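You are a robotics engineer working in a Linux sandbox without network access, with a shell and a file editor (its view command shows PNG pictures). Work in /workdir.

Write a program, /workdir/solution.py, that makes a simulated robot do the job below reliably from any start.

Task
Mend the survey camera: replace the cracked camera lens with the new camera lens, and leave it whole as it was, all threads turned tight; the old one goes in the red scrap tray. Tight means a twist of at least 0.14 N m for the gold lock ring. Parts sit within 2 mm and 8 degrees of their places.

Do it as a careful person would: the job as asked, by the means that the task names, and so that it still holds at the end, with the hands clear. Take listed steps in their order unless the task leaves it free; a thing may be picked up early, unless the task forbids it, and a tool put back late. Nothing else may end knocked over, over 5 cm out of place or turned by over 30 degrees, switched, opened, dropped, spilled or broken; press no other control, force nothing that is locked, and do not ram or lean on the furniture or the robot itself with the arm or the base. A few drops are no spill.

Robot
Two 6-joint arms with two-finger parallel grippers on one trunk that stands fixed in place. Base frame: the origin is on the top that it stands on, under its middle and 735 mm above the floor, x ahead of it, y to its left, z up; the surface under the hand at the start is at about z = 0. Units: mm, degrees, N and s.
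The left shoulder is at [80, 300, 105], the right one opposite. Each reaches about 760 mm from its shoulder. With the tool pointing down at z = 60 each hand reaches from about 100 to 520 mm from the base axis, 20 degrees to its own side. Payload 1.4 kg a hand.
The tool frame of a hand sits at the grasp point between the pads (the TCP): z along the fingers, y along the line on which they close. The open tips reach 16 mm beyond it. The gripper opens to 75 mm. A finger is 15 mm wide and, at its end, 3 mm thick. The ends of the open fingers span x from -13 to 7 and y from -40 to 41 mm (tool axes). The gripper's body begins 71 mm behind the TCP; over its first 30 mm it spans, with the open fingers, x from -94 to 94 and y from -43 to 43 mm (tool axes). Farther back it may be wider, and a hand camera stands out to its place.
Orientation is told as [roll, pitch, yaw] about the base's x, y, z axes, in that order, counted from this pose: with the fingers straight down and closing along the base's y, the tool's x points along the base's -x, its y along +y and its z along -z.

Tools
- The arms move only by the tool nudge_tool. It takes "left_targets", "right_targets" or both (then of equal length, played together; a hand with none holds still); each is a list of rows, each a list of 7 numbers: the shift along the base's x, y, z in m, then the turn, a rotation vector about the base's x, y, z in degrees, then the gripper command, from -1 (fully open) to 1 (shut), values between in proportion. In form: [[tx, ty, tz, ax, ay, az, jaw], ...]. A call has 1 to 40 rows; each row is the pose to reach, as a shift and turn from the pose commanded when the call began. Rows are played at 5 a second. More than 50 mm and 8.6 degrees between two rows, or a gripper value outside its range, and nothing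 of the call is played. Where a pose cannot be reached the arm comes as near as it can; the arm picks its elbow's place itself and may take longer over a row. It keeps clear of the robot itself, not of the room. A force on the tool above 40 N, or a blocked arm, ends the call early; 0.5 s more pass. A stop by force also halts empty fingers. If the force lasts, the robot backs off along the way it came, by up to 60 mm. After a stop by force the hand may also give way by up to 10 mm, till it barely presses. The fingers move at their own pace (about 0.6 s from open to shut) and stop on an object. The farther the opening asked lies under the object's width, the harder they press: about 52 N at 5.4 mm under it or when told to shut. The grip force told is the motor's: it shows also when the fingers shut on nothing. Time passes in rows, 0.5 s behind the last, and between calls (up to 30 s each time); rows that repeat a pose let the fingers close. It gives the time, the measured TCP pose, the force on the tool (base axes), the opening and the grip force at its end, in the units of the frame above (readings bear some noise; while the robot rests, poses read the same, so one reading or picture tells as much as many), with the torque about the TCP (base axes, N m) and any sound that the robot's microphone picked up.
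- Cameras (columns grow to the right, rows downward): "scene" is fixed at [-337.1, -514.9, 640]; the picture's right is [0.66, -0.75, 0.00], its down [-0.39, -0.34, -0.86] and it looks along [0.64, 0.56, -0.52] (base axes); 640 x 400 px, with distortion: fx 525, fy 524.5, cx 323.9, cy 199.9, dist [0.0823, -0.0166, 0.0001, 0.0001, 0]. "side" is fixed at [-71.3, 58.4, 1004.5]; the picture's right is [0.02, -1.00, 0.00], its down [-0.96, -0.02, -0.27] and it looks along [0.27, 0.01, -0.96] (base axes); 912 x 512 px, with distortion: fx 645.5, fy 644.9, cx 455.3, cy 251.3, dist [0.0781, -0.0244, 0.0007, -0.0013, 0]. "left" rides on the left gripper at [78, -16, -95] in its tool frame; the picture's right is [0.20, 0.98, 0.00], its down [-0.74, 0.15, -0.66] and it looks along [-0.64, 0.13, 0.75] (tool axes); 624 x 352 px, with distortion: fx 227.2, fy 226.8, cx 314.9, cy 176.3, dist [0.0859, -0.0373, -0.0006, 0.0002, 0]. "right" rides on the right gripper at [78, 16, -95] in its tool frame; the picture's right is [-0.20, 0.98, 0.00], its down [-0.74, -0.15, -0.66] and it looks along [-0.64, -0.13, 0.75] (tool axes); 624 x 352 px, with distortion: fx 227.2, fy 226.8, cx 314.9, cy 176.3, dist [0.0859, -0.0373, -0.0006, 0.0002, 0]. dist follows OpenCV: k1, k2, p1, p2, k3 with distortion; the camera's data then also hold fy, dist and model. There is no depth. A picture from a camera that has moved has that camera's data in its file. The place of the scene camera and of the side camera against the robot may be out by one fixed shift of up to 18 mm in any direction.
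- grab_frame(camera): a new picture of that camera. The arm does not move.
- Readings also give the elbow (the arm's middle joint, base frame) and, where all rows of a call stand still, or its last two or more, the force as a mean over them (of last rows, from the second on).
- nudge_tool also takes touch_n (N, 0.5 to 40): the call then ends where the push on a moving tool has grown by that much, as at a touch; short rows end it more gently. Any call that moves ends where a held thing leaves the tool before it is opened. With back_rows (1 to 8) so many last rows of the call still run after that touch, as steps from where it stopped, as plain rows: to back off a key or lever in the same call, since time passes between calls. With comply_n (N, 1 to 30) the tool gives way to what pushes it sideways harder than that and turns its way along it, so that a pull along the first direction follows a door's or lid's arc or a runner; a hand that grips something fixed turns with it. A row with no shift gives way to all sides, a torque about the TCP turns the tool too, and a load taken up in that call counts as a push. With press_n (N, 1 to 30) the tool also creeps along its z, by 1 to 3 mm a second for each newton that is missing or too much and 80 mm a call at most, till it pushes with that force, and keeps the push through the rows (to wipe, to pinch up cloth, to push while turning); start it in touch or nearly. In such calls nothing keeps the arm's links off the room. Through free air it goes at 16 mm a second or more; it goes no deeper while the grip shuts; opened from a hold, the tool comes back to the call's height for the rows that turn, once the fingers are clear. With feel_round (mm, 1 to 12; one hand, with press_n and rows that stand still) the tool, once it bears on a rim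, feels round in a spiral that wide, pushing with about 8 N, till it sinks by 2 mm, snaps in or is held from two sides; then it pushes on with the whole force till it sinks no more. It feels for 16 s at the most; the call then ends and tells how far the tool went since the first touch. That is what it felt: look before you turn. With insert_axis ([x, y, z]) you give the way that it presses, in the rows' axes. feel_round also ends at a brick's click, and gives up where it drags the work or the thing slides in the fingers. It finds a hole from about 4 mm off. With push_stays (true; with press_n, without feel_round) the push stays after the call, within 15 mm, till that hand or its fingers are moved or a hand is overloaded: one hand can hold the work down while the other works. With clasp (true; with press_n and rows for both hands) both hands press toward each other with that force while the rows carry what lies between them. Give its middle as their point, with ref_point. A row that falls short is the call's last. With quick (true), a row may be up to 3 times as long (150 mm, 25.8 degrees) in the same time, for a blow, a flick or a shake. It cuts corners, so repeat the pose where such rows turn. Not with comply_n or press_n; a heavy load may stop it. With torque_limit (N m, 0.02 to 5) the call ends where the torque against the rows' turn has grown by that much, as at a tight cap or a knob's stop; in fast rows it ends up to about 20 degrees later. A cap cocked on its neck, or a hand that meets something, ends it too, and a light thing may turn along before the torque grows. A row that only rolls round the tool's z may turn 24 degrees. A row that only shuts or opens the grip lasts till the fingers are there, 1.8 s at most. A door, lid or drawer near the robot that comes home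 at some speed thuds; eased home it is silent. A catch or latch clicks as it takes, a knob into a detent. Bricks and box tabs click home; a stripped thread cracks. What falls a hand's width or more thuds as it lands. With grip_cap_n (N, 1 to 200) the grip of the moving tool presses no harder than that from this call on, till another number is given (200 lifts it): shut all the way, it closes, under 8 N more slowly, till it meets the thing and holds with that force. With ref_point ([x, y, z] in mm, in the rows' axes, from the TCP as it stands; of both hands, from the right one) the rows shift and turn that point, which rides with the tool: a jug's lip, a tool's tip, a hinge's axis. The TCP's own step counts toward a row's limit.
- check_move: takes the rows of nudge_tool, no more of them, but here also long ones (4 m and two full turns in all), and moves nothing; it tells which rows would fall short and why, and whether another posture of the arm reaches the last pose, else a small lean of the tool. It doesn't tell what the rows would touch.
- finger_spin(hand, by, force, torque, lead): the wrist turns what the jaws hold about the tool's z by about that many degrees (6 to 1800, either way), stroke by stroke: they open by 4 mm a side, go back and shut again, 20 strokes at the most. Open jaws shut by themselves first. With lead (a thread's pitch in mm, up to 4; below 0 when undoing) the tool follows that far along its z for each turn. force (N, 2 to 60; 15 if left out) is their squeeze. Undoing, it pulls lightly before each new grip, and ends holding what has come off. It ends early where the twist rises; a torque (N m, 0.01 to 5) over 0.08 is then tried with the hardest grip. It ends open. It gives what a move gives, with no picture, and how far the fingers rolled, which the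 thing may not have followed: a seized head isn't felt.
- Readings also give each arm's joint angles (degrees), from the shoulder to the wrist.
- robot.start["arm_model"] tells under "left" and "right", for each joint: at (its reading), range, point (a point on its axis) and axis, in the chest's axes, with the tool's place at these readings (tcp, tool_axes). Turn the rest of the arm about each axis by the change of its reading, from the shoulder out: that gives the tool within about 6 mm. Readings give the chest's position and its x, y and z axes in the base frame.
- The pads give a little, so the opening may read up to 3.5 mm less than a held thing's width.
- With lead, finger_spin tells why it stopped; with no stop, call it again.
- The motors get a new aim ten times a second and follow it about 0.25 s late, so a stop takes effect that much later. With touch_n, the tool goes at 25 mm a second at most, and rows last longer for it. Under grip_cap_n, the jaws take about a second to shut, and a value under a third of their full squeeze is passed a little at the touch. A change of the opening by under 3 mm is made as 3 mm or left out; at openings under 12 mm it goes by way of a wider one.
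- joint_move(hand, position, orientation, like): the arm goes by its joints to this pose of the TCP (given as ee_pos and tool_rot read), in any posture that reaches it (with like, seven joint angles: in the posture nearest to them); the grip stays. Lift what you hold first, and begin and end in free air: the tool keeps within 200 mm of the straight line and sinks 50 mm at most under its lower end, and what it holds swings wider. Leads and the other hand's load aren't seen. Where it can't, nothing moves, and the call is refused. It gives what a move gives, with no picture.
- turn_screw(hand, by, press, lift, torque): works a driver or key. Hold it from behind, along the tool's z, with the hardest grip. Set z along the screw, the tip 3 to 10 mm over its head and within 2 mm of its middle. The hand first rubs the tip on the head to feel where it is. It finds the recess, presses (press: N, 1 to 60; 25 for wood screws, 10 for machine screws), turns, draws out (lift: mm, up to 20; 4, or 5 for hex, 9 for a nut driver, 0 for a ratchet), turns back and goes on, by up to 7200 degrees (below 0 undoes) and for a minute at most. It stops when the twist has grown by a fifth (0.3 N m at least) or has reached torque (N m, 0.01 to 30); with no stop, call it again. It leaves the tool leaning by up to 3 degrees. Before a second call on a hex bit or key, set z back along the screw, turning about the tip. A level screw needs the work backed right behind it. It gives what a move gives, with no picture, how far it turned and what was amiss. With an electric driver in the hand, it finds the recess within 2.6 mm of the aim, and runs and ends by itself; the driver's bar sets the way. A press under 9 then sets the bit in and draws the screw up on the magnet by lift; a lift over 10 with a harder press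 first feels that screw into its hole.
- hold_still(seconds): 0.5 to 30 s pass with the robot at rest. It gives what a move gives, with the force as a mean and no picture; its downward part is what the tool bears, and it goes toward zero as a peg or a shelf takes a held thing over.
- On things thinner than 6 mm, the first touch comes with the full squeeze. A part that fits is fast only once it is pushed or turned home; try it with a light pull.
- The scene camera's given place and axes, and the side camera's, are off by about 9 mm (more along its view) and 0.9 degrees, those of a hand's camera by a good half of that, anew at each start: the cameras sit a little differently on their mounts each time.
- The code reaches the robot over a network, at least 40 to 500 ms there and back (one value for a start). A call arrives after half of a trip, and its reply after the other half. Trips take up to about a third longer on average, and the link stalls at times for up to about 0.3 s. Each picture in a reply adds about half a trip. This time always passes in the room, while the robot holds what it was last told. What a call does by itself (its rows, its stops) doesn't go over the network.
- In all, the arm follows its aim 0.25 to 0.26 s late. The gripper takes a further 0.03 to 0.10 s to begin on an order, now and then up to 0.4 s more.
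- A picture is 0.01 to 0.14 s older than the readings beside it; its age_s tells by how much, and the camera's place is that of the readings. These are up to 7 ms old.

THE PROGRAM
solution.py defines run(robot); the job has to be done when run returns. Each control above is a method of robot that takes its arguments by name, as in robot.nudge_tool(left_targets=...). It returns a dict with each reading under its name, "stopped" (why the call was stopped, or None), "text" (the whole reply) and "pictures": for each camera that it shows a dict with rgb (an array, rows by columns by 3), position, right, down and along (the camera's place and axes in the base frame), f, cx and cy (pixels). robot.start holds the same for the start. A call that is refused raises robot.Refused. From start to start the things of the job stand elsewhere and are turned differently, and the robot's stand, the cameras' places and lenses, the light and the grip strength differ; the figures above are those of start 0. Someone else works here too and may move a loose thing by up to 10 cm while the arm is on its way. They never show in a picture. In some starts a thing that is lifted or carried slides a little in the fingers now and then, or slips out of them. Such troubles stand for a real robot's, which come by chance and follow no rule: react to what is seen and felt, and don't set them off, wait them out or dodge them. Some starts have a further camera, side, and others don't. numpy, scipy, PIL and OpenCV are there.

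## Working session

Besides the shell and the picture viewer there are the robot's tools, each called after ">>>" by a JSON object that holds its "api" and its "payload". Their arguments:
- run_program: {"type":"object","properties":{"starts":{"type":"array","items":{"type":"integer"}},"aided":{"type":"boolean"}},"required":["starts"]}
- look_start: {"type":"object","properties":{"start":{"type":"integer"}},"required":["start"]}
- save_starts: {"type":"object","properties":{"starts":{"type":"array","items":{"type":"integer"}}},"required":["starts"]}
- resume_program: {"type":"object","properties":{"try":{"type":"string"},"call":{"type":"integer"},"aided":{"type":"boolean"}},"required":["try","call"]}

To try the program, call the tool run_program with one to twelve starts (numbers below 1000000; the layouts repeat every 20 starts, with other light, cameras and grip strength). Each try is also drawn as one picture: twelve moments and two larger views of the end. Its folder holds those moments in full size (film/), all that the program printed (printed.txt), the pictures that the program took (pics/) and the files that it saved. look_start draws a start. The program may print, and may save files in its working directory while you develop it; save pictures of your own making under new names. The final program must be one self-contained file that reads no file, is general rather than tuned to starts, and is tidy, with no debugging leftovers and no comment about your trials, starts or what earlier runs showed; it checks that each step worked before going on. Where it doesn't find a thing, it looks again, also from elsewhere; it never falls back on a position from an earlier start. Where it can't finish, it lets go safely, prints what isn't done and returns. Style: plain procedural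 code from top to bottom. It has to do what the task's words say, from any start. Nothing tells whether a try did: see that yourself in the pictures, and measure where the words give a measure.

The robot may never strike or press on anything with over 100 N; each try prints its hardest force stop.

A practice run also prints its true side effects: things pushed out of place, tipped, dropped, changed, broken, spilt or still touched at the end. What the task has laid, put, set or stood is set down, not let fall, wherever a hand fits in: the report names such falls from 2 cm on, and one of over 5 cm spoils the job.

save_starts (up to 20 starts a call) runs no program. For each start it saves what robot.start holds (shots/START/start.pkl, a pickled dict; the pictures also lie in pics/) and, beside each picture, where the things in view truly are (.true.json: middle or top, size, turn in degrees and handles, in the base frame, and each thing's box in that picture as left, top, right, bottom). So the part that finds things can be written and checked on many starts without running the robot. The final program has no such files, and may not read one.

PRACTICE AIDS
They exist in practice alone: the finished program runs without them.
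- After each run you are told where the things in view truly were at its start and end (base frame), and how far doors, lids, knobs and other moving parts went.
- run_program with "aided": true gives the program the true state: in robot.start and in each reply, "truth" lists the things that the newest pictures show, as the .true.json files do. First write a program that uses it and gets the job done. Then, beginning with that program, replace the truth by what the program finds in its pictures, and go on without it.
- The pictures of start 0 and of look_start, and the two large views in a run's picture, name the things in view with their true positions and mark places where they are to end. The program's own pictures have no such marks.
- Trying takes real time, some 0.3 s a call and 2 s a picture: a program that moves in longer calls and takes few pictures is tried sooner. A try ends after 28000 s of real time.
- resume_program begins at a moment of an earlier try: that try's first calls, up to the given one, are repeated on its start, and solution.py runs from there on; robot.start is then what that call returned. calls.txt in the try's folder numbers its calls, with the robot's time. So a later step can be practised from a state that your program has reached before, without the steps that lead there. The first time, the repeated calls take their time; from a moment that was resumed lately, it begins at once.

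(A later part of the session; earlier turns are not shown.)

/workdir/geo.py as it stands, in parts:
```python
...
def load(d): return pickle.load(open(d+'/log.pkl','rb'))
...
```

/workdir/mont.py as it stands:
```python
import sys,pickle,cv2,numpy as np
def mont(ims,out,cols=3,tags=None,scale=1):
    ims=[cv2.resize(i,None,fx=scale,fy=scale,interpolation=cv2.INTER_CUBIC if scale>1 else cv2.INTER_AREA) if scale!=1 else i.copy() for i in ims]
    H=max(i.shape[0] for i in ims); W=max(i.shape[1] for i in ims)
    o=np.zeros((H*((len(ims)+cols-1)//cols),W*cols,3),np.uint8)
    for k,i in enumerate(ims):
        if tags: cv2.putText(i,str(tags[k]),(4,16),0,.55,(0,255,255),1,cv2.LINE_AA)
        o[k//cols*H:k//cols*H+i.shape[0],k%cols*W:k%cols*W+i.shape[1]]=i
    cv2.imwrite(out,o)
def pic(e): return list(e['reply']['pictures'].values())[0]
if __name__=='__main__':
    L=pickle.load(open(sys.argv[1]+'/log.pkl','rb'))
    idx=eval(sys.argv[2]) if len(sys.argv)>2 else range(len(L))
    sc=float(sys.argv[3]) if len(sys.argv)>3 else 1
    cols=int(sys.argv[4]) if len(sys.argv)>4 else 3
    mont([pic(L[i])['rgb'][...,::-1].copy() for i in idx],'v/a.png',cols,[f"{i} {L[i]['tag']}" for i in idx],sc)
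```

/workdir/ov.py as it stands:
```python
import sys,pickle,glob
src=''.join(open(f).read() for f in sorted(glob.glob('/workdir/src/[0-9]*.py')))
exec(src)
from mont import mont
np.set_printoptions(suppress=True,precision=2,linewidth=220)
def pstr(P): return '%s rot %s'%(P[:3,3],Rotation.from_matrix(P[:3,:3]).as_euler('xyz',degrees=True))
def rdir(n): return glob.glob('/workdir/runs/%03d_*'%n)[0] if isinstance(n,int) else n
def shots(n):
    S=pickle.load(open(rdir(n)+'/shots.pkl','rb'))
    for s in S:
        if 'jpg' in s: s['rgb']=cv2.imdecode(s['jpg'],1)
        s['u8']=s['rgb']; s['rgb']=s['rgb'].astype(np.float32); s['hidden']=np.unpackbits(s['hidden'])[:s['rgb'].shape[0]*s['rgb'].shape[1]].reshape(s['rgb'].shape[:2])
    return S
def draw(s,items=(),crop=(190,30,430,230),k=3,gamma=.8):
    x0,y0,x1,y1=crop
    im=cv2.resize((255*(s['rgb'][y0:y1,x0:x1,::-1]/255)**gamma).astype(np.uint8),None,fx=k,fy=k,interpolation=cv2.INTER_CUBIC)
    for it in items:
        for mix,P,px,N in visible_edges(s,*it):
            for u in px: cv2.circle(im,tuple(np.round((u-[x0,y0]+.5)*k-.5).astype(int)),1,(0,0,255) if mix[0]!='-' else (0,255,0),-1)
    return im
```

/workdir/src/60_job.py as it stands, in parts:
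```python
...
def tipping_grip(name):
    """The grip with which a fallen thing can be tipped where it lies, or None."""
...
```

>>> {"api": "run_program", "payload": {"starts": [52,57,43,48,49,51,55,56,59,40], "aided": true}}

```text
start 52: the program ran to its end; ended at 579 s after 402 calls; force stops 0; side effects: none; picture: runs/031_start52/film.png
truly, at the start (base frame, mm): new camera lens middle [248.0, 207.0, 20.0], turned -59.0 degrees; gold lock ring middle [330.0, 150.0, 79.0], turned -90.0 degrees; cracked camera lens middle [330.0, 150.0, 83.0], turned -90.0 degrees; optic scrap top [300.0, -85.0, 4.0], turned -94.0 degrees; leaflet middle [584.0, 254.0, 133.0], turned -79.0 degrees; black cell carrier middle [570.0, -370.0, 49.0], turned -100.0 degrees; red scrap tray middle [300.0, -85.0, 15.0], turned -94.0 degrees; red motor arm middle [670.0, -170.0, 25.0], turned 170.0 degrees
truly, at the end (base frame, mm): new camera lens middle [334.0, 147.0, 92.0], turned -88.0 degrees; gold lock ring middle [181.0, 65.0, 7.0], turned 108.0 degrees; cracked camera lens middle [292.0, -60.0, 24.0], turned -110.0 degrees; optic scrap top [300.0, -85.0, 4.0], turned -94.0 degrees; black cell carrier middle [570.0, -370.0, 49.0], turned -100.0 degrees; red scrap tray middle [300.0, -85.0, 15.0], turned -94.0 degrees; leaflet middle [584.0, 254.0, 133.0], turned -79.0 degrees
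Stopped: the new lens could not be brought to its place. Not done: fitting the new lens; screwing the lock ring tight.
cpu 31 thread 1302 setbacks ["the new lens is not where it was') sh", "the new lens is not where it was') sh", "the new lens is not where it was') sh", "the new lens is not where it was') sh", "the new lens is not where it was') sh", "the new lens is not where it was') sh"]

start 57: the program ran to its end; ended at 866 s after 544 calls; force stops 0; side effects: none; picture: runs/031_start57/film.png
truly, at the start (base frame, mm): new camera lens middle [183.0, 118.0, 20.0], turned 108.0 degrees; gold lock ring middle [230.0, 0.0, 79.0], turned -90.0 degrees; cracked camera lens middle [230.0, 0.0, 83.0], turned -90.0 degrees; optic scrap top [200.0, -235.0, 4.0], turned -94.0 degrees; red motor arm middle [570.0, -320.0, 25.0], turned 170.0 degrees; red scrap tray middle [200.0, -235.0, 15.0], turned -94.0 degrees; black cell carrier middle [470.0, -520.0, 49.0], turned -100.0 degrees; leaflet middle [513.0, -27.0, 133.0], turned -87.0 degrees
truly, at the end (base frame, mm): new camera lens middle [230.0, 0.0, 83.0], turned -89.0 degrees; gold lock ring middle [230.0, 0.0, 79.0], turned 134.0 degrees; cracked camera lens middle [209.0, -213.0, 24.0], turned -179.0 degrees; optic scrap top [200.0, -235.0, 4.0], turned -94.0 degrees; red scrap tray middle [200.0, -235.0, 15.0], turned -94.0 degrees; black cell carrier middle [470.0, -520.0, 49.0], turned -100.0 degrees; red motor arm middle [570.0, -320.0, 25.0], turned 170.0 degrees
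Done: the new lens is locked in, and the cracked one lies in the tray.
cpu 48 thread 18 setbacks ["the tray stands elsewhere')", "the tray stands elsewhere')", 'stopped in row 6 (left hand): the hel', 'stopped in row 5 (left hand): the hel']

start 43: the program ran to its end; ended at 611 s after 378 calls; force stops 0; side effects: none; picture: runs/031_start43/film.png
truly, at the start (base frame, mm): new camera lens middle [111.0, 144.0, 20.0], turned -161.0 degrees; gold lock ring middle [280.0, 100.0, 79.0], turned -90.0 degrees; cracked camera lens middle [280.0, 100.0, 83.0], turned -90.0 degrees; optic scrap top [250.0, -135.0, 4.0], turned -94.0 degrees; black cell carrier middle [520.0, -420.0, 49.0], turned -100.0 degrees; red motor arm middle [620.0, -220.0, 25.0], turned 170.0 degrees; red scrap tray middle [250.0, -135.0, 15.0], turned -94.0 degrees; leaflet middle [580.0, 92.0, 133.0], turned -86.0 degrees
truly, at the end (base frame, mm): new camera lens middle [280.0, 100.0, 83.0], turned -90.0 degrees; gold lock ring middle [280.0, 100.0, 79.0], turned 120.0 degrees; cracked camera lens middle [250.0, -110.0, 24.0], turned -112.0 degrees; optic scrap top [250.0, -135.0, 4.0], turned -94.0 degrees; black cell carrier middle [520.0, -420.0, 49.0], turned -100.0 degrees; red scrap tray middle [250.0, -135.0, 15.0], turned -94.0 degrees; red motor arm middle [620.0, -220.0, 25.0], turned 170.0 degrees
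Done: the new lens is locked in, and the cracked one lies in the tray.
cpu 16 thread 2 setbacks []

start 48: the program ran to its end; ended at 732 s after 397 calls; force stops 0; side effects: none; picture: runs/031_start48/film.png
truly, at the start (base frame, mm): new camera lens middle [269.0, 199.0, 20.0], turned 62.0 degrees; gold lock ring middle [380.0, 0.0, 79.0], turned -90.0 degrees; cracked camera lens middle [380.0, 0.0, 83.0], turned -90.0 degrees; optic scrap top [350.0, -235.0, 4.0], turned -94.0 degrees; red scrap tray middle [350.0, -235.0, 15.0], turned -94.0 degrees; leaflet middle [555.0, 46.0, 133.0], turned -97.0 degrees; red motor arm middle [720.0, -320.0, 25.0], turned 170.0 degrees; black cell carrier middle [620.0, -520.0, 49.0], turned -100.0 degrees
truly, at the end (base frame, mm): new camera lens middle [380.0, 0.0, 83.0], turned -90.0 degrees; gold lock ring middle [380.0, 0.0, 79.0], turned 135.0 degrees; cracked camera lens middle [357.0, -215.0, 24.0], turned -109.0 degrees; optic scrap top [350.0, -235.0, 4.0], turned -94.0 degrees; red scrap tray middle [350.0, -235.0, 15.0], turned -94.0 degrees; black cell carrier middle [620.0, -520.0, 49.0], turned -100.0 degrees
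Done: the new lens is locked in, and the cracked one lies in the tray.
cpu 17 thread 12 setbacks ['the new lens does not go down to its ']

start 49: the program ran to its end; ended at 1540 s after 839 calls; force stops 0; side effects: none; picture: runs/031_start49/film.png
truly, at the start (base frame, mm): new camera lens middle [265.0, 277.0, 20.0], turned 115.0 degrees; gold lock ring middle [230.0, 50.0, 79.0], turned -90.0 degrees; cracked camera lens middle [230.0, 50.0, 83.0], turned -90.0 degrees; optic scrap top [200.0, -185.0, 4.0], turned -94.0 degrees; red motor arm middle [570.0, -270.0, 25.0], turned 170.0 degrees; black cell carrier middle [470.0, -470.0, 49.0], turned -100.0 degrees; leaflet middle [491.0, 176.0, 133.0], turned -71.0 degrees; red scrap tray middle [200.0, -185.0, 15.0], turned -94.0 degrees
truly, at the end (base frame, mm): new camera lens middle [230.0, 50.0, 83.0], turned -90.0 degrees; gold lock ring middle [230.0, 50.0, 79.0], turned -138.0 degrees; cracked camera lens middle [210.0, -165.0, 24.0], turned -119.0 degrees; optic scrap top [200.0, -185.0, 4.0], turned -94.0 degrees; black cell carrier middle [470.0, -470.0, 49.0], turned -100.0 degrees; red scrap tray middle [200.0, -185.0, 15.0], turned -94.0 degrees; leaflet middle [491.0, 176.0, 133.0], turned -71.0 degrees; red motor arm middle [570.0, -270.0, 25.0], turned 170.0 degrees
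Done: the new lens is locked in, and the cracked one lies in the tray.
cpu 112 thread -26 setbacks ['stopped in row 10 (left hand): the he', 'stopped in row 7 (left hand): the hel', 'stopped in row 5 (left hand): the hel', 'stopped in row 2 (right hand): the he', 'stopped in row 5 (right hand): the he']

start 51: the program ran to its end; ended at 603 s after 365 calls; force stops 0; side effects: none; picture: runs/031_start51/film.png
truly, at the start (base frame, mm): new camera lens middle [268.0, 423.0, 20.0], turned 137.0 degrees; gold lock ring middle [280.0, 100.0, 79.0], turned -90.0 degrees; cracked camera lens middle [280.0, 100.0, 83.0], turned -90.0 degrees; optic scrap top [250.0, -135.0, 4.0], turned -94.0 degrees; black cell carrier middle [520.0, -420.0, 49.0], turned -100.0 degrees; red motor arm middle [620.0, -220.0, 25.0], turned 170.0 degrees; red scrap tray middle [250.0, -135.0, 15.0], turned -94.0 degrees
truly, at the end (base frame, mm): new camera lens middle [280.0, 100.0, 83.0], turned -87.0 degrees; gold lock ring middle [280.0, 100.0, 79.0], turned 137.0 degrees; cracked camera lens middle [261.0, -111.0, 24.0], turned -111.0 degrees; optic scrap top [250.0, -135.0, 4.0], turned -94.0 degrees; black cell carrier middle [520.0, -420.0, 49.0], turned -100.0 degrees; red scrap tray middle [250.0, -135.0, 15.0], turned -94.0 degrees; red motor arm middle [620.0, -220.0, 25.0], turned 170.0 degrees
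Done: the new lens is locked in, and the cracked one lies in the tray.
cpu 16 thread 18 setbacks []

start 55: the program ran to its end; ended at 677 s after 393 calls; force stops 0; side effects: none; picture: runs/031_start55/film.png
truly, at the start (base frame, mm): new camera lens middle [106.0, 19.0, 20.0], turned 42.0 degrees; gold lock ring middle [230.0, 0.0, 79.0], turned -90.0 degrees; cracked camera lens middle [230.0, 0.0, 83.0], turned -90.0 degrees; optic scrap top [200.0, -235.0, 4.0], turned -94.0 degrees; red scrap tray middle [200.0, -235.0, 15.0], turned -94.0 degrees; red motor arm middle [570.0, -320.0, 25.0], turned 170.0 degrees; black cell carrier middle [470.0, -520.0, 49.0], turned -100.0 degrees; leaflet middle [472.0, -34.0, 133.0], turned -96.0 degrees
truly, at the end (base frame, mm): new camera lens middle [230.0, 0.0, 83.0], turned -88.0 degrees; gold lock ring middle [230.0, 0.0, 79.0], turned 96.0 degrees; cracked camera lens middle [210.0, -213.0, 24.0], turned -158.0 degrees; optic scrap top [200.0, -235.0, 4.0], turned -94.0 degrees; red scrap tray middle [200.0, -235.0, 15.0], turned -94.0 degrees; black cell carrier middle [470.0, -520.0, 49.0], turned -100.0 degrees; red motor arm middle [570.0, -320.0, 25.0], turned 170.0 degrees
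Done: the new lens is locked in, and the cracked one lies in the tray.
cpu 23 thread 16 setbacks []

start 56: the program ran to its end; ended at 686 s after 427 calls; force stops 0; side effects: none; picture: runs/031_start56/film.png
truly, at the start (base frame, mm): new camera lens middle [544.0, 215.0, 20.0], turned 117.0 degrees; gold lock ring middle [380.0, 100.0, 79.0], turned -90.0 degrees; cracked camera lens middle [380.0, 100.0, 83.0], turned -90.0 degrees; optic scrap top [350.0, -135.0, 4.0], turned -94.0 degrees; red scrap tray middle [350.0, -135.0, 15.0], turned -94.0 degrees; black cell carrier middle [620.0, -420.0, 49.0], turned -100.0 degrees; leaflet middle [699.0, 168.0, 133.0], turned -94.0 degrees; red motor arm middle [720.0, -220.0, 25.0], turned 170.0 degrees
truly, at the end (base frame, mm): new camera lens middle [380.0, 100.0, 83.0], turned -91.0 degrees; gold lock ring middle [380.0, 100.0, 79.0], turned 28.0 degrees; cracked camera lens middle [342.0, -111.0, 24.0], turned -120.0 degrees; optic scrap top [350.0, -135.0, 4.0], turned -94.0 degrees; red scrap tray middle [350.0, -135.0, 15.0], turned -94.0 degrees; black cell carrier middle [620.0, -420.0, 49.0], turned -100.0 degrees
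Done: the new lens is locked in, and the cracked one lies in the tray.
cpu 23 thread -61 setbacks ["the ring is not where it was') share "]

start 59: the program ran to its end; ended at 622 s after 387 calls; force stops 0; side effects: none; picture: runs/031_start59/film.png
truly, at the start (base frame, mm): new camera lens middle [380.0, -128.0, 20.0], turned 156.0 degrees; gold lock ring middle [280.0, -50.0, 79.0], turned -90.0 degrees; cracked camera lens middle [280.0, -50.0, 83.0], turned -90.0 degrees; optic scrap top [250.0, -285.0, 4.0], turned -94.0 degrees; red scrap tray middle [250.0, -285.0, 15.0], turned -94.0 degrees; red motor arm middle [620.0, -370.0, 25.0], turned 170.0 degrees; leaflet middle [564.0, -83.0, 133.0], turned -103.0 degrees; black cell carrier middle [520.0, -570.0, 49.0], turned -100.0 degrees
truly, at the end (base frame, mm): new camera lens middle [280.0, -50.0, 83.0], turned -89.0 degrees; gold lock ring middle [280.0, -50.0, 79.0], turned 98.0 degrees; cracked camera lens middle [259.0, -264.0, 24.0], turned -130.0 degrees; optic scrap top [250.0, -285.0, 4.0], turned -94.0 degrees; red scrap tray middle [250.0, -285.0, 15.0], turned -94.0 degrees; black cell carrier middle [520.0, -570.0, 49.0], turned -100.0 degrees; red motor arm middle [620.0, -370.0, 25.0], turned 170.0 degrees
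Done: the new lens is locked in, and the cracked one lies in the tray.
cpu 15 thread -17 setbacks []

start 40: the program ran to its end; ended at 604 s after 374 calls; force stops 0; side effects: none; picture: runs/031_start40/film.png
truly, at the start (base frame, mm): new camera lens middle [150.0, 25.0, 20.0], turned 8.0 degrees; gold lock ring middle [230.0, 100.0, 79.0], turned -90.0 degrees; cracked camera lens middle [230.0, 100.0, 83.0], turned -90.0 degrees; optic scrap top [200.0, -135.0, 4.0], turned -94.0 degrees; black cell carrier middle [470.0, -420.0, 49.0], turned -100.0 degrees; leaflet middle [512.0, 142.0, 133.0], turned -90.0 degrees; red motor arm middle [570.0, -220.0, 25.0], turned 170.0 degrees; red scrap tray middle [200.0, -135.0, 15.0], turned -94.0 degrees
truly, at the end (base frame, mm): new camera lens middle [230.0, 100.0, 83.0], turned -91.0 degrees; gold lock ring middle [230.0, 100.0, 79.0], turned 129.0 degrees; cracked camera lens middle [212.0, -112.0, 24.0], turned 149.0 degrees; optic scrap top [200.0, -135.0, 4.0], turned -94.0 degrees; black cell carrier middle [470.0, -420.0, 49.0], turned -100.0 degrees; red scrap tray middle [200.0, -135.0, 15.0], turned -94.0 degrees; leaflet middle [512.0, 142.0, 133.0], turned -90.0 degrees; red motor arm middle [570.0, -220.0, 25.0], turned 170.0 degrees
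Done: the new lens is locked in, and the cracked one lies in the tray.
cpu 16 thread 14 setbacks []
```

```bash
cd /workdir; cat > lg.sh <<'EOF'
#!/bin/bash
# lg.sh run pattern lines [skip]
f=runs/$1/log.txt; n=$(grep -n "$2" $f | sed -n "${4:-1}p" | cut -d: -f1)
tail -n +$n $f | grep -v -E "\.move|plan_carry|tipping_grip.*None|mark_yaw" | sed -E 's/jump \([^)]*\)//; s/ +/ /g' | cut -c1-${W:-185} | head -$3
EOF
chmod +x lg.sh; ./lg.sh 031_start52 "bring new lens" 42 | sed -E 's/gold\[[^c]*//; s/crack\[[^n]*//'
```

```text
 193 bring new lens <lambda> (180.10)
 193 find new lens
 195 take new lens (left, 8, 350)
 198 look 28 left sure <[243.4 205.6 142.3] y-10.8 t6.9> F [ 1.2 -0.7 1.8] gap 50.0 new[248, 207, 20] y-59 t0
 198 refit new lens shot 12 0 -> <[246.4 204.2 0. ] y-148.2 t0.0> share 0.76
 200 look 29 left sure <[246.4 203.5 75.1] y-9.9 t8.4> F [0.2 0.3 1.8] gap 50.0 new[248, 207, 20] y-59 t0
 200 refit new lens shot 5 0 -> <[246.6 204.2 0. ] y-148.2 t0.0> share 0.83
 203 look 30 left sure <[243.8 204.6 40.5] y-9.9 t7.8> F [-0.2 0.5 2.3] gap 50.0 new[248, 207, 20] y-59 t0
 203 refit new lens shot 3 0 -> <[246.8 204.1 0. ] y-148.2 t0.0> share 0.91
 207 look 31 left sure <[245.8 203.8 38.4] y-9.9 t7.8> F [ 0.8 -0.1 0.6] gap 28.9 new[248, 206, 20] y-59 t0
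 209 slide left <[245.8 203.8 60.4] y-9.9 t7.8> 12 16 -> True
 210 look 32 left sure <[246.2 204.4 60.5] y-9.9 t7.9> F [ 0. -0.2 -1.6] gap 28.9 new[248, 207, 42] y-58 t0
 210 grip change [ 0. -0.1 -0.4 0. 0.2 0. ] 0.86
 211 put <[328.2 147. 63.4] y-179.9 t0.0>
 213 look 33 left sure <[325.6 150. 141.8] y-40.4 t7.8> F [-3.2 1.4 -2.4] gap 28.5 new[327, 153, 110] y-85 t3
 213 grip change [ 0.7 0.5 15.6 0. 1. 0. ] 0.60
 213 aim <[328.2 147. 63.4] y-179.9 t0.0> shot -> <[328.2 147.4 63.4] y-179.9 t0.0>
 215 look 34 left sure <[324.8 148.9 138.7] y-41.8 t8.5> F [ 0.5 -1.1 -0.8] gap 28.5 new[327, 152, 107] y-87 t2
 215 grip change [ 1.2 -0.1 -1. 0. 1. 0. ] 0.72
 215 aim <[328.2 147.4 63.4] y-179.9 t0.0> shot -> <[328.2 147.6 63.4] y-179.9 t0.0>
 215 lower <[328.2 147.6 63.4] y-179.9 t0.0> 14.65
 221 slide left <[326.1 149. 126.7] y-41.4 t10.1> 2.50 9 -> True
 224 slide left <[326.1 149. 119.1] y-41.4 t10.1> 5 9 -> True
 226 slide left <[326.1 149. 110.1] y-41.4 t10.1> 2.50 5 -> False
 226 -> 0.34
 229 look 35 left sure <[298.5 166.3 131.5] y-40.8 t2.2> F [-1.9 1.4 -1.6] gap 50.5 new[334, 147, 92] y-88 t22
 229 EXC refit Setback('the new lens is not where it was') share 0.21
 229 recover
 230 find new lens
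 232 take new lens (left, 8, 330)
 234 look 36 left sure <[325.6 151.8 140.7] y-31.2 t7.2> F [-3.4 2. -1.9] gap 49.6 new[334, 147, 92] y-88 t22
 234 EXC refit Setback('the new lens is not where it was') share 0.27
 234 recover
 235 find new lens
 237 take new lens (left, 8, 330)
 239 look 37 left sure <[328.3 148.6 139.9] y-29.9 t8.0> F [ 3.2 -0.4 1. ] gap 49.8 new[334, 147, 92] y-88 t22
 239 EXC refit Setback('the new lens is not where it was') share 0.23
 239 recover
 240 find new lens
 242 take new lens (left, 8, 330)
 244 look 38 left sure <[326.9 148.7 139.2] y-29.9 t7.8> F [ 3.5 -1.6 2. ] gap 49.6 new[334, 147, 92] y-88 t22
 244 EXC refit Setback('the new lens is not where it was') share 0.24
```

```bash
cd /workdir; ./lg.sh 031_start48 "put <.*63.4" 24 | sed -E 's/gold\[[^c]*//; s/crack\[[^n]*//'; grep -B3 "tray stands" runs/031_start57/log.txt | grep note_best | cut -c1-150; grep -m2 "note_best tray" runs/031_start57/log.txt | cut -c1-200
```

```text
 209 put <[379.4 -0.9 63.4] y179.5 t0.0>
 212 look 33 left sure <[378. 8.5 142.2] y-92.0 t24.1> F [-3.7 4.2 -2.2] gap 28.7 new[378, 7, 121] y-90 t0
 212 grip change [ 0.1 0. -0.2 0. 0.2 0. ] 0.54
 212 aim <[379.4 -0.9 63.4] y179.5 t0.0> shot -> <[380.2 -0.5 63.4] y179.5 t0.0>
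 217 look 34 left sure <[380.6 0.5 122.8] y-93.5 t24.9> F [ 2.5 -2.3 0.4] gap 28.7 new[380, -1, 102] y-91 t1
 217 grip change [0. 0. 0. 0. 0. 0.] 0.46
 217 aim <[380.2 -0.5 63.4] y179.5 t0.0> shot -> <[380.2 -0.5 63.4] y179.5 t0.0>
 217 lower <[380.2 -0.5 63.4] y179.5 t0.0> 14.65
 222 slide left <[380.2 2.1 113.3] y-93.1 t24.8> 2.50 9 -> False
 222 -> 14.10
 222 EXC put Setback('the new lens does not go down to its place')
 222 recover
 226 slide left <[378.9 2.9 136.8] y-92.9 t24.9> 7 20 -> True
 227 put <[380.2 -0.5 63.4] y179.5 t0.0>
 229 look 35 left sure <[379. 3. 141.] y-93.0 t24.9> F [-4.2 2.9 -3.4] gap 28.7 new[379, 0, 119] y-91 t1
 229 grip change [-0. 0. 0. 0. 0. 0.] 0.56
 229 aim <[380.2 -0.5 63.4] y179.5 t0.0> shot -> <[380.2 -0.3 63.4] y179.5 t0.0>
 234 look 36 left sure <[381.6 0.6 123.2] y-93.4 t24.9> F [ 2.1 -1. -0.8] gap 28.7 new[382, -1, 102] y-91 t1
 234 grip change [0. 0. 0. 0. 0. 0.] 0.40
 234 aim <[380.2 -0.3 63.4] y179.5 t0.0> shot -> <[380.2 -0.3 63.4] y179.5 t0.0>
 234 lower <[380.2 -0.3 63.4] y179.5 t0.0> 14.65
 238 slide left <[380.3 2.3 113.4] y-93.1 t24.8> 2.50 9 -> True
 241 slide left <[380.3 2.3 105.7] y-93.1 t24.8> 5 9 -> True
 244 slide left <[380.3 2.3 96.7] y-93.1 t24.8> 2.50 5 -> False
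 173     note_best tray ((0.81, <[ 214.5 -248.9    0. ] y-4.1 t0.0>, (tray, 0))) -> True
 176     note_best tray ((1.13, <[ 199.9 -232.7    0. ] y85.9 t0.0>, (tray, 0))) -> True
  13   note_best tray ((0.58, <[ 199.1 -233.3    0. ] y85.6 t0.0>, (tray, 0)), (1.23, <[ 200.  -232.5    0. ] y85.9 t0.0>, (tray, 0))) -> True
 173     note_best tray ((0.81, <[ 214.5 -248.9    0. ] y-4.1 t0.0>, (tray, 0))) -> True
```

```bash
cd /workdir; grep -E "^ 22[4-9] " runs/031_start52/log.txt | cut -c1-200; python3 - <<'EOF'
import pickle,numpy as np
np.set_printoptions(suppress=True,precision=3,linewidth=200)
L=pickle.load(open('runs/031_start52/calls.pkl','rb'))
for c in L[225:228]:
    print(c['n'],c['name'],np.array(c['args'].get('left_targets',[]))[[0,-1]], c['reply']['left_joint angles'],c['reply']['left_ee_pos'],c['reply']['left_tool_rot'],c['reply']['text'][-150:].replace('\n','|'))
EOF
```

```text
 224         .move 1 <[326.1 149.  119.1] y-41.4 t10.1> miss [ 7.8 -5.7  0.8 -1.3 -2.   0.1] F [ 2.8 -2.2 16.3] gap 28.5
 224       slide left <[326.1 149.  119.1] y-41.4 t10.1> 5 9 -> True
 225         .move 1 <[326.1 149.  117.4] y-41.4 t10.1> miss [ 5.9 -4.8  0.4 -1.1 -1.6  0. ] F [ 4.8 -3.8 18.9] gap 28.5
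 226         .move 1 <[326.1 149.  115.3] y-41.4 t10.1> miss [ 6.  -4.4  1.  -0.9 -1.5  0. ] F [ 6.2 -4.5 23.1] gap 28.5
 226       slide left <[326.1 149.  110.1] y-41.4 t10.1> 2.50 5 -> False
 226      -> 0.34
 227       .move 1 <[332.1 144.6 118.3] y-41.3 t11.9> miss [-33.5  22.2  -7.7   5.6   8.9   0.3] F [-2.3  1.6 -0.5] gap 50.5
 228       .move 1 <[298.6 166.8 132.6] y-41.0 t2.0> miss [ 0.1  0.3 -1.2  0.1  0.1  0. ] F [-1.9  1.4 -1.6] gap 50.5
 229     look 35 left sure <[298.5 166.3 131.5] y-40.8 t2.2> jump (0.84, 0.31) F [-1.9  1.4 -1.6] gap 50.5 gold[181, 65, 7] y108 t0 crack[292, -60, 24] y-110 t0 new[334, 147, 92] y-88 t22
 229     EXC refit Setback('the new lens is not where it was') share 0.21
 229   recover
226 nudge_tool [[-0.006  0.005 -0.002  1.056  1.653 -0.03   1.   ]
 [-0.006  0.005 -0.002  1.056  1.653 -0.03   1.   ]] [28.5, 9.5, 0.0, 96.0, 65.1, 86.6, -14.9] [335.6, 151.4, 113.2] [-0.9, -9.9, -43.7] bout the tool's z of: [100.0, -140.0]|chest position: [-0.2, 0.1, 105.0]|chest axes: [[1.0, 0.0, 0.0002], [0.0, 1.0, 0.0001], [-0.0002, -0.0001, 1.0]]
227 nudge_tool [[ 0.    -0.     0.002 -0.004 -0.001  0.    -0.333]
 [ 0.    -0.     0.002 -0.004 -0.001  0.    -0.333]] [28.3, 10.6, 0.0, 96.6, 73.9, 87.2, -15.0] [301.9, 173.2, 109.2] [-3.0, 0.4, -43.3] allow a turn about the tool's z of: [100.0, -140.0]|chest position: [-0.2, 0.1, 105.0]|chest axes: [[1.0, 0.0, 0.0], [0.0, 1.0, 0.0], [0.0, 0.0, 1.0]]
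228 nudge_tool [[ 0.    -0.     0.007 -0.005  0.002 -0.    -0.333]
 [ 0.    -0.     0.022 -0.015  0.005 -0.    -0.333]] [28.3, 10.6, 0.0, 91.9, 78.7, 87.2, -15.1] [302.2, 173.4, 130.0] [-3.0, 0.5, -43.3] allow a turn about the tool's z of: [100.0, -140.0]|chest position: [-0.2, 0.1, 105.0]|chest axes: [[1.0, 0.0, 0.0], [0.0, 1.0, 0.0], [0.0, 0.0, 1.0]]
```

```bash
cd /workdir; grep -E "^ 2(1[4-9]|2[0-3]) " runs/031_start52/log.txt | grep move | cut -c1-150; echo; grep -E "^ 2(1[6-9]|2[0-2]|3[5-9]|4[0-5]) " runs/031_start48/log.txt | grep move | cut -c1-150; python3 - <<'EOF'
from ov import *
S=shots('runs/031_start52')
cv2.imwrite('v/a.png',np.hstack([draw(S[i],crop=(220,60,420,260),k=2) for i in (32,34,35)]))
EOF
```

```text
 214       .move 1 <[325.6 149.1 139.6] y-41.4 t9.1> miss [-0.7  0.3 -0.5  0.4  0.2  0. ] F [ 0.5 -1.1 -0.8] gap 28.5
 216         .move 1 <[326.1 149.  136.2] y-41.4 t10.1> miss [ 0.   0.6 -0.2  0.2  0.2 -0.2] F [ 2.7 -2.1  1.7] gap 28.5
 217         .move 1 <[326.1 149.  133.6] y-41.4 t10.1> miss [ 0.9 -0.8  0.4 -0.1 -0.1 -0.3] F [ 2.6 -0.8  1.4] gap 28.5
 218         .move 1 <[326.1 149.  131.4] y-41.4 t10.1> miss [-0.4  0.4 -0.5 -0.1  0.2 -0.3] F [ 2.9 -1.9  1.3] gap 28.5
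 219         .move 1 <[326.1 149.  128.4] y-41.4 t10.1> miss [-1.6  0.2  0.9 -0.2 -0.2 -0.3] F [ 3.  -2.1  4.3] gap 28.5
 220         .move 1 <[326.1 149.  126.7] y-41.4 t10.1> miss [-1.1 -0.1  2.1 -0.1  0.1 -0.3] F [-3.1  1.1  3.7] gap 28.5
 221         .move 1 <[326.1 149.  126.7] y-41.4 t10.1> miss [ 2.5 -1.1  0.6 -0.4 -0.4  0.2] F [-2.   1.9  5.9] gap 28.5
 222         .move 1 <[326.1 149.  122.3] y-41.4 t10.1> miss [ 6.6 -5.   1.9 -1.3 -1.7  0.3] F [ 1.2 -1.6 10.4] gap 28.5
 223         .move 1 <[326.1 149.  119.1] y-41.4 t10.1> miss [ 7.9 -5.1  1.5 -1.5 -2.2  0.2] F [ 3.4 -3.4 15.1] gap 28.5

 216       .move 1 <[380.2   2.1 124.3] y-93.1 t24.8> miss [ 0.3 -1.1 -0.5 -0.2 -0.2 -0.3] F [ 2.5 -2.3  0.4] gap 28.7
 218         .move 1 <[380.2   2.1 120.3] y-93.1 t24.8> miss [-0.6 -1.3  1.3  0.   0.1 -0.4] F [ 3.8 -3.3  0.6] gap 28.7
 219         .move 1 <[380.2   2.1 119.1] y-93.1 t24.8> miss [-1.6  2.2 -0.6  0.2  0.4 -0.1] F [ 4.3 -4.   1.2] gap 28.7
 220         .move 1 <[380.2   2.1 115.9] y-93.1 t24.8> miss [-1.7  1.2  1.8  0.1  0.4 -0. ] F [ 4.4 -1.7  6. ] gap 28.7
 221         .move 1 <[380.2   2.1 115.2] y-93.1 t24.8> miss [-2.   0.9  1.9 -0.1  0.2 -0. ] F [ 1.9 -0.3  9.2] gap 28.7
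 222         .move 1 <[380.2   2.1 114.7] y-93.1 t24.8> miss [-1.3  0.8  2.1 -0.1  0.2  0.2] F [ 0.8 -0.1 12. ] gap 28.7
 235         .move 1 <[380.3   2.3 120.7] y-93.1 t24.8> miss [-0.5  1.   0.   0.3  0.2 -0.2] F [ 4.2 -3.1  1.8] gap 28.7
 236         .move 1 <[380.3   2.3 118.2] y-93.1 t24.8> miss [-0.5 -0.1  0.1  0.1  0.1 -0.2] F [ 5.  -3.6  1.4] gap 28.7
 237         .move 1 <[380.3   2.3 115.8] y-93.1 t24.8> miss [-0.6 -0.3  0.2  0.  -0.  -0.1] F [ 5.2 -2.4  1.4] gap 28.7
 238         .move 1 <[380.3   2.3 113.5] y-93.1 t24.8> miss [ 0.1 -0.2  0.6 -0.   0.1  0.4] F [ 4.  -1.6  1.6] gap 28.7
 239         .move 1 <[380.3   2.3 109.1] y-93.1 t24.8> miss [ 0.4  0.4 -0.9 -0.1 -0.1  0.5] F [ 5.4 -2.6  1.2] gap 28.7
 240         .move 1 <[380.3   2.3 105.7] y-93.1 t24.8> miss [ 0.4  0.4  1.4 -0.  -0.   0.4] F [ 1.2  0.1 -1.4] gap 28.7
 241         .move 1 <[380.3   2.3 105.7] y-93.1 t24.8> miss [ 0.9  0.4  1.  -0.1 -0.1 -0.2] F [-1.   0.8 -1. ] gap 28.7
 242         .move 1 <[380.3   2.3 104.2] y-93.1 t24.8> miss [-0.2 -0.   0.5 -0.1 -0.1 -0.3] F [ 1.1 -0.5 -0.2] gap 28.7
 243         .move 1 <[380.3   2.3 102.2] y-93.1 t24.8> miss [ 0.2  0.1  1.6  0.   0.  -0.3] F [ 0.8 -0.4  0.5] gap 28.7
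 244         .move 1 <[380.3   2.3 101.2] y-93.1 t24.8> miss [-0.5 -0.2  1.1  0.  -0.1 -0.1] F [ 3.6 -0.2  9.4] gap 28.7
 245       .move 1 <[379.8   2.1 104.3] y-93.2 t24.8> miss [ 0.4 -0.2 -2.5 -0.   0.2  0.2] F [-4.   3.5 -2. ] gap 49.6
```

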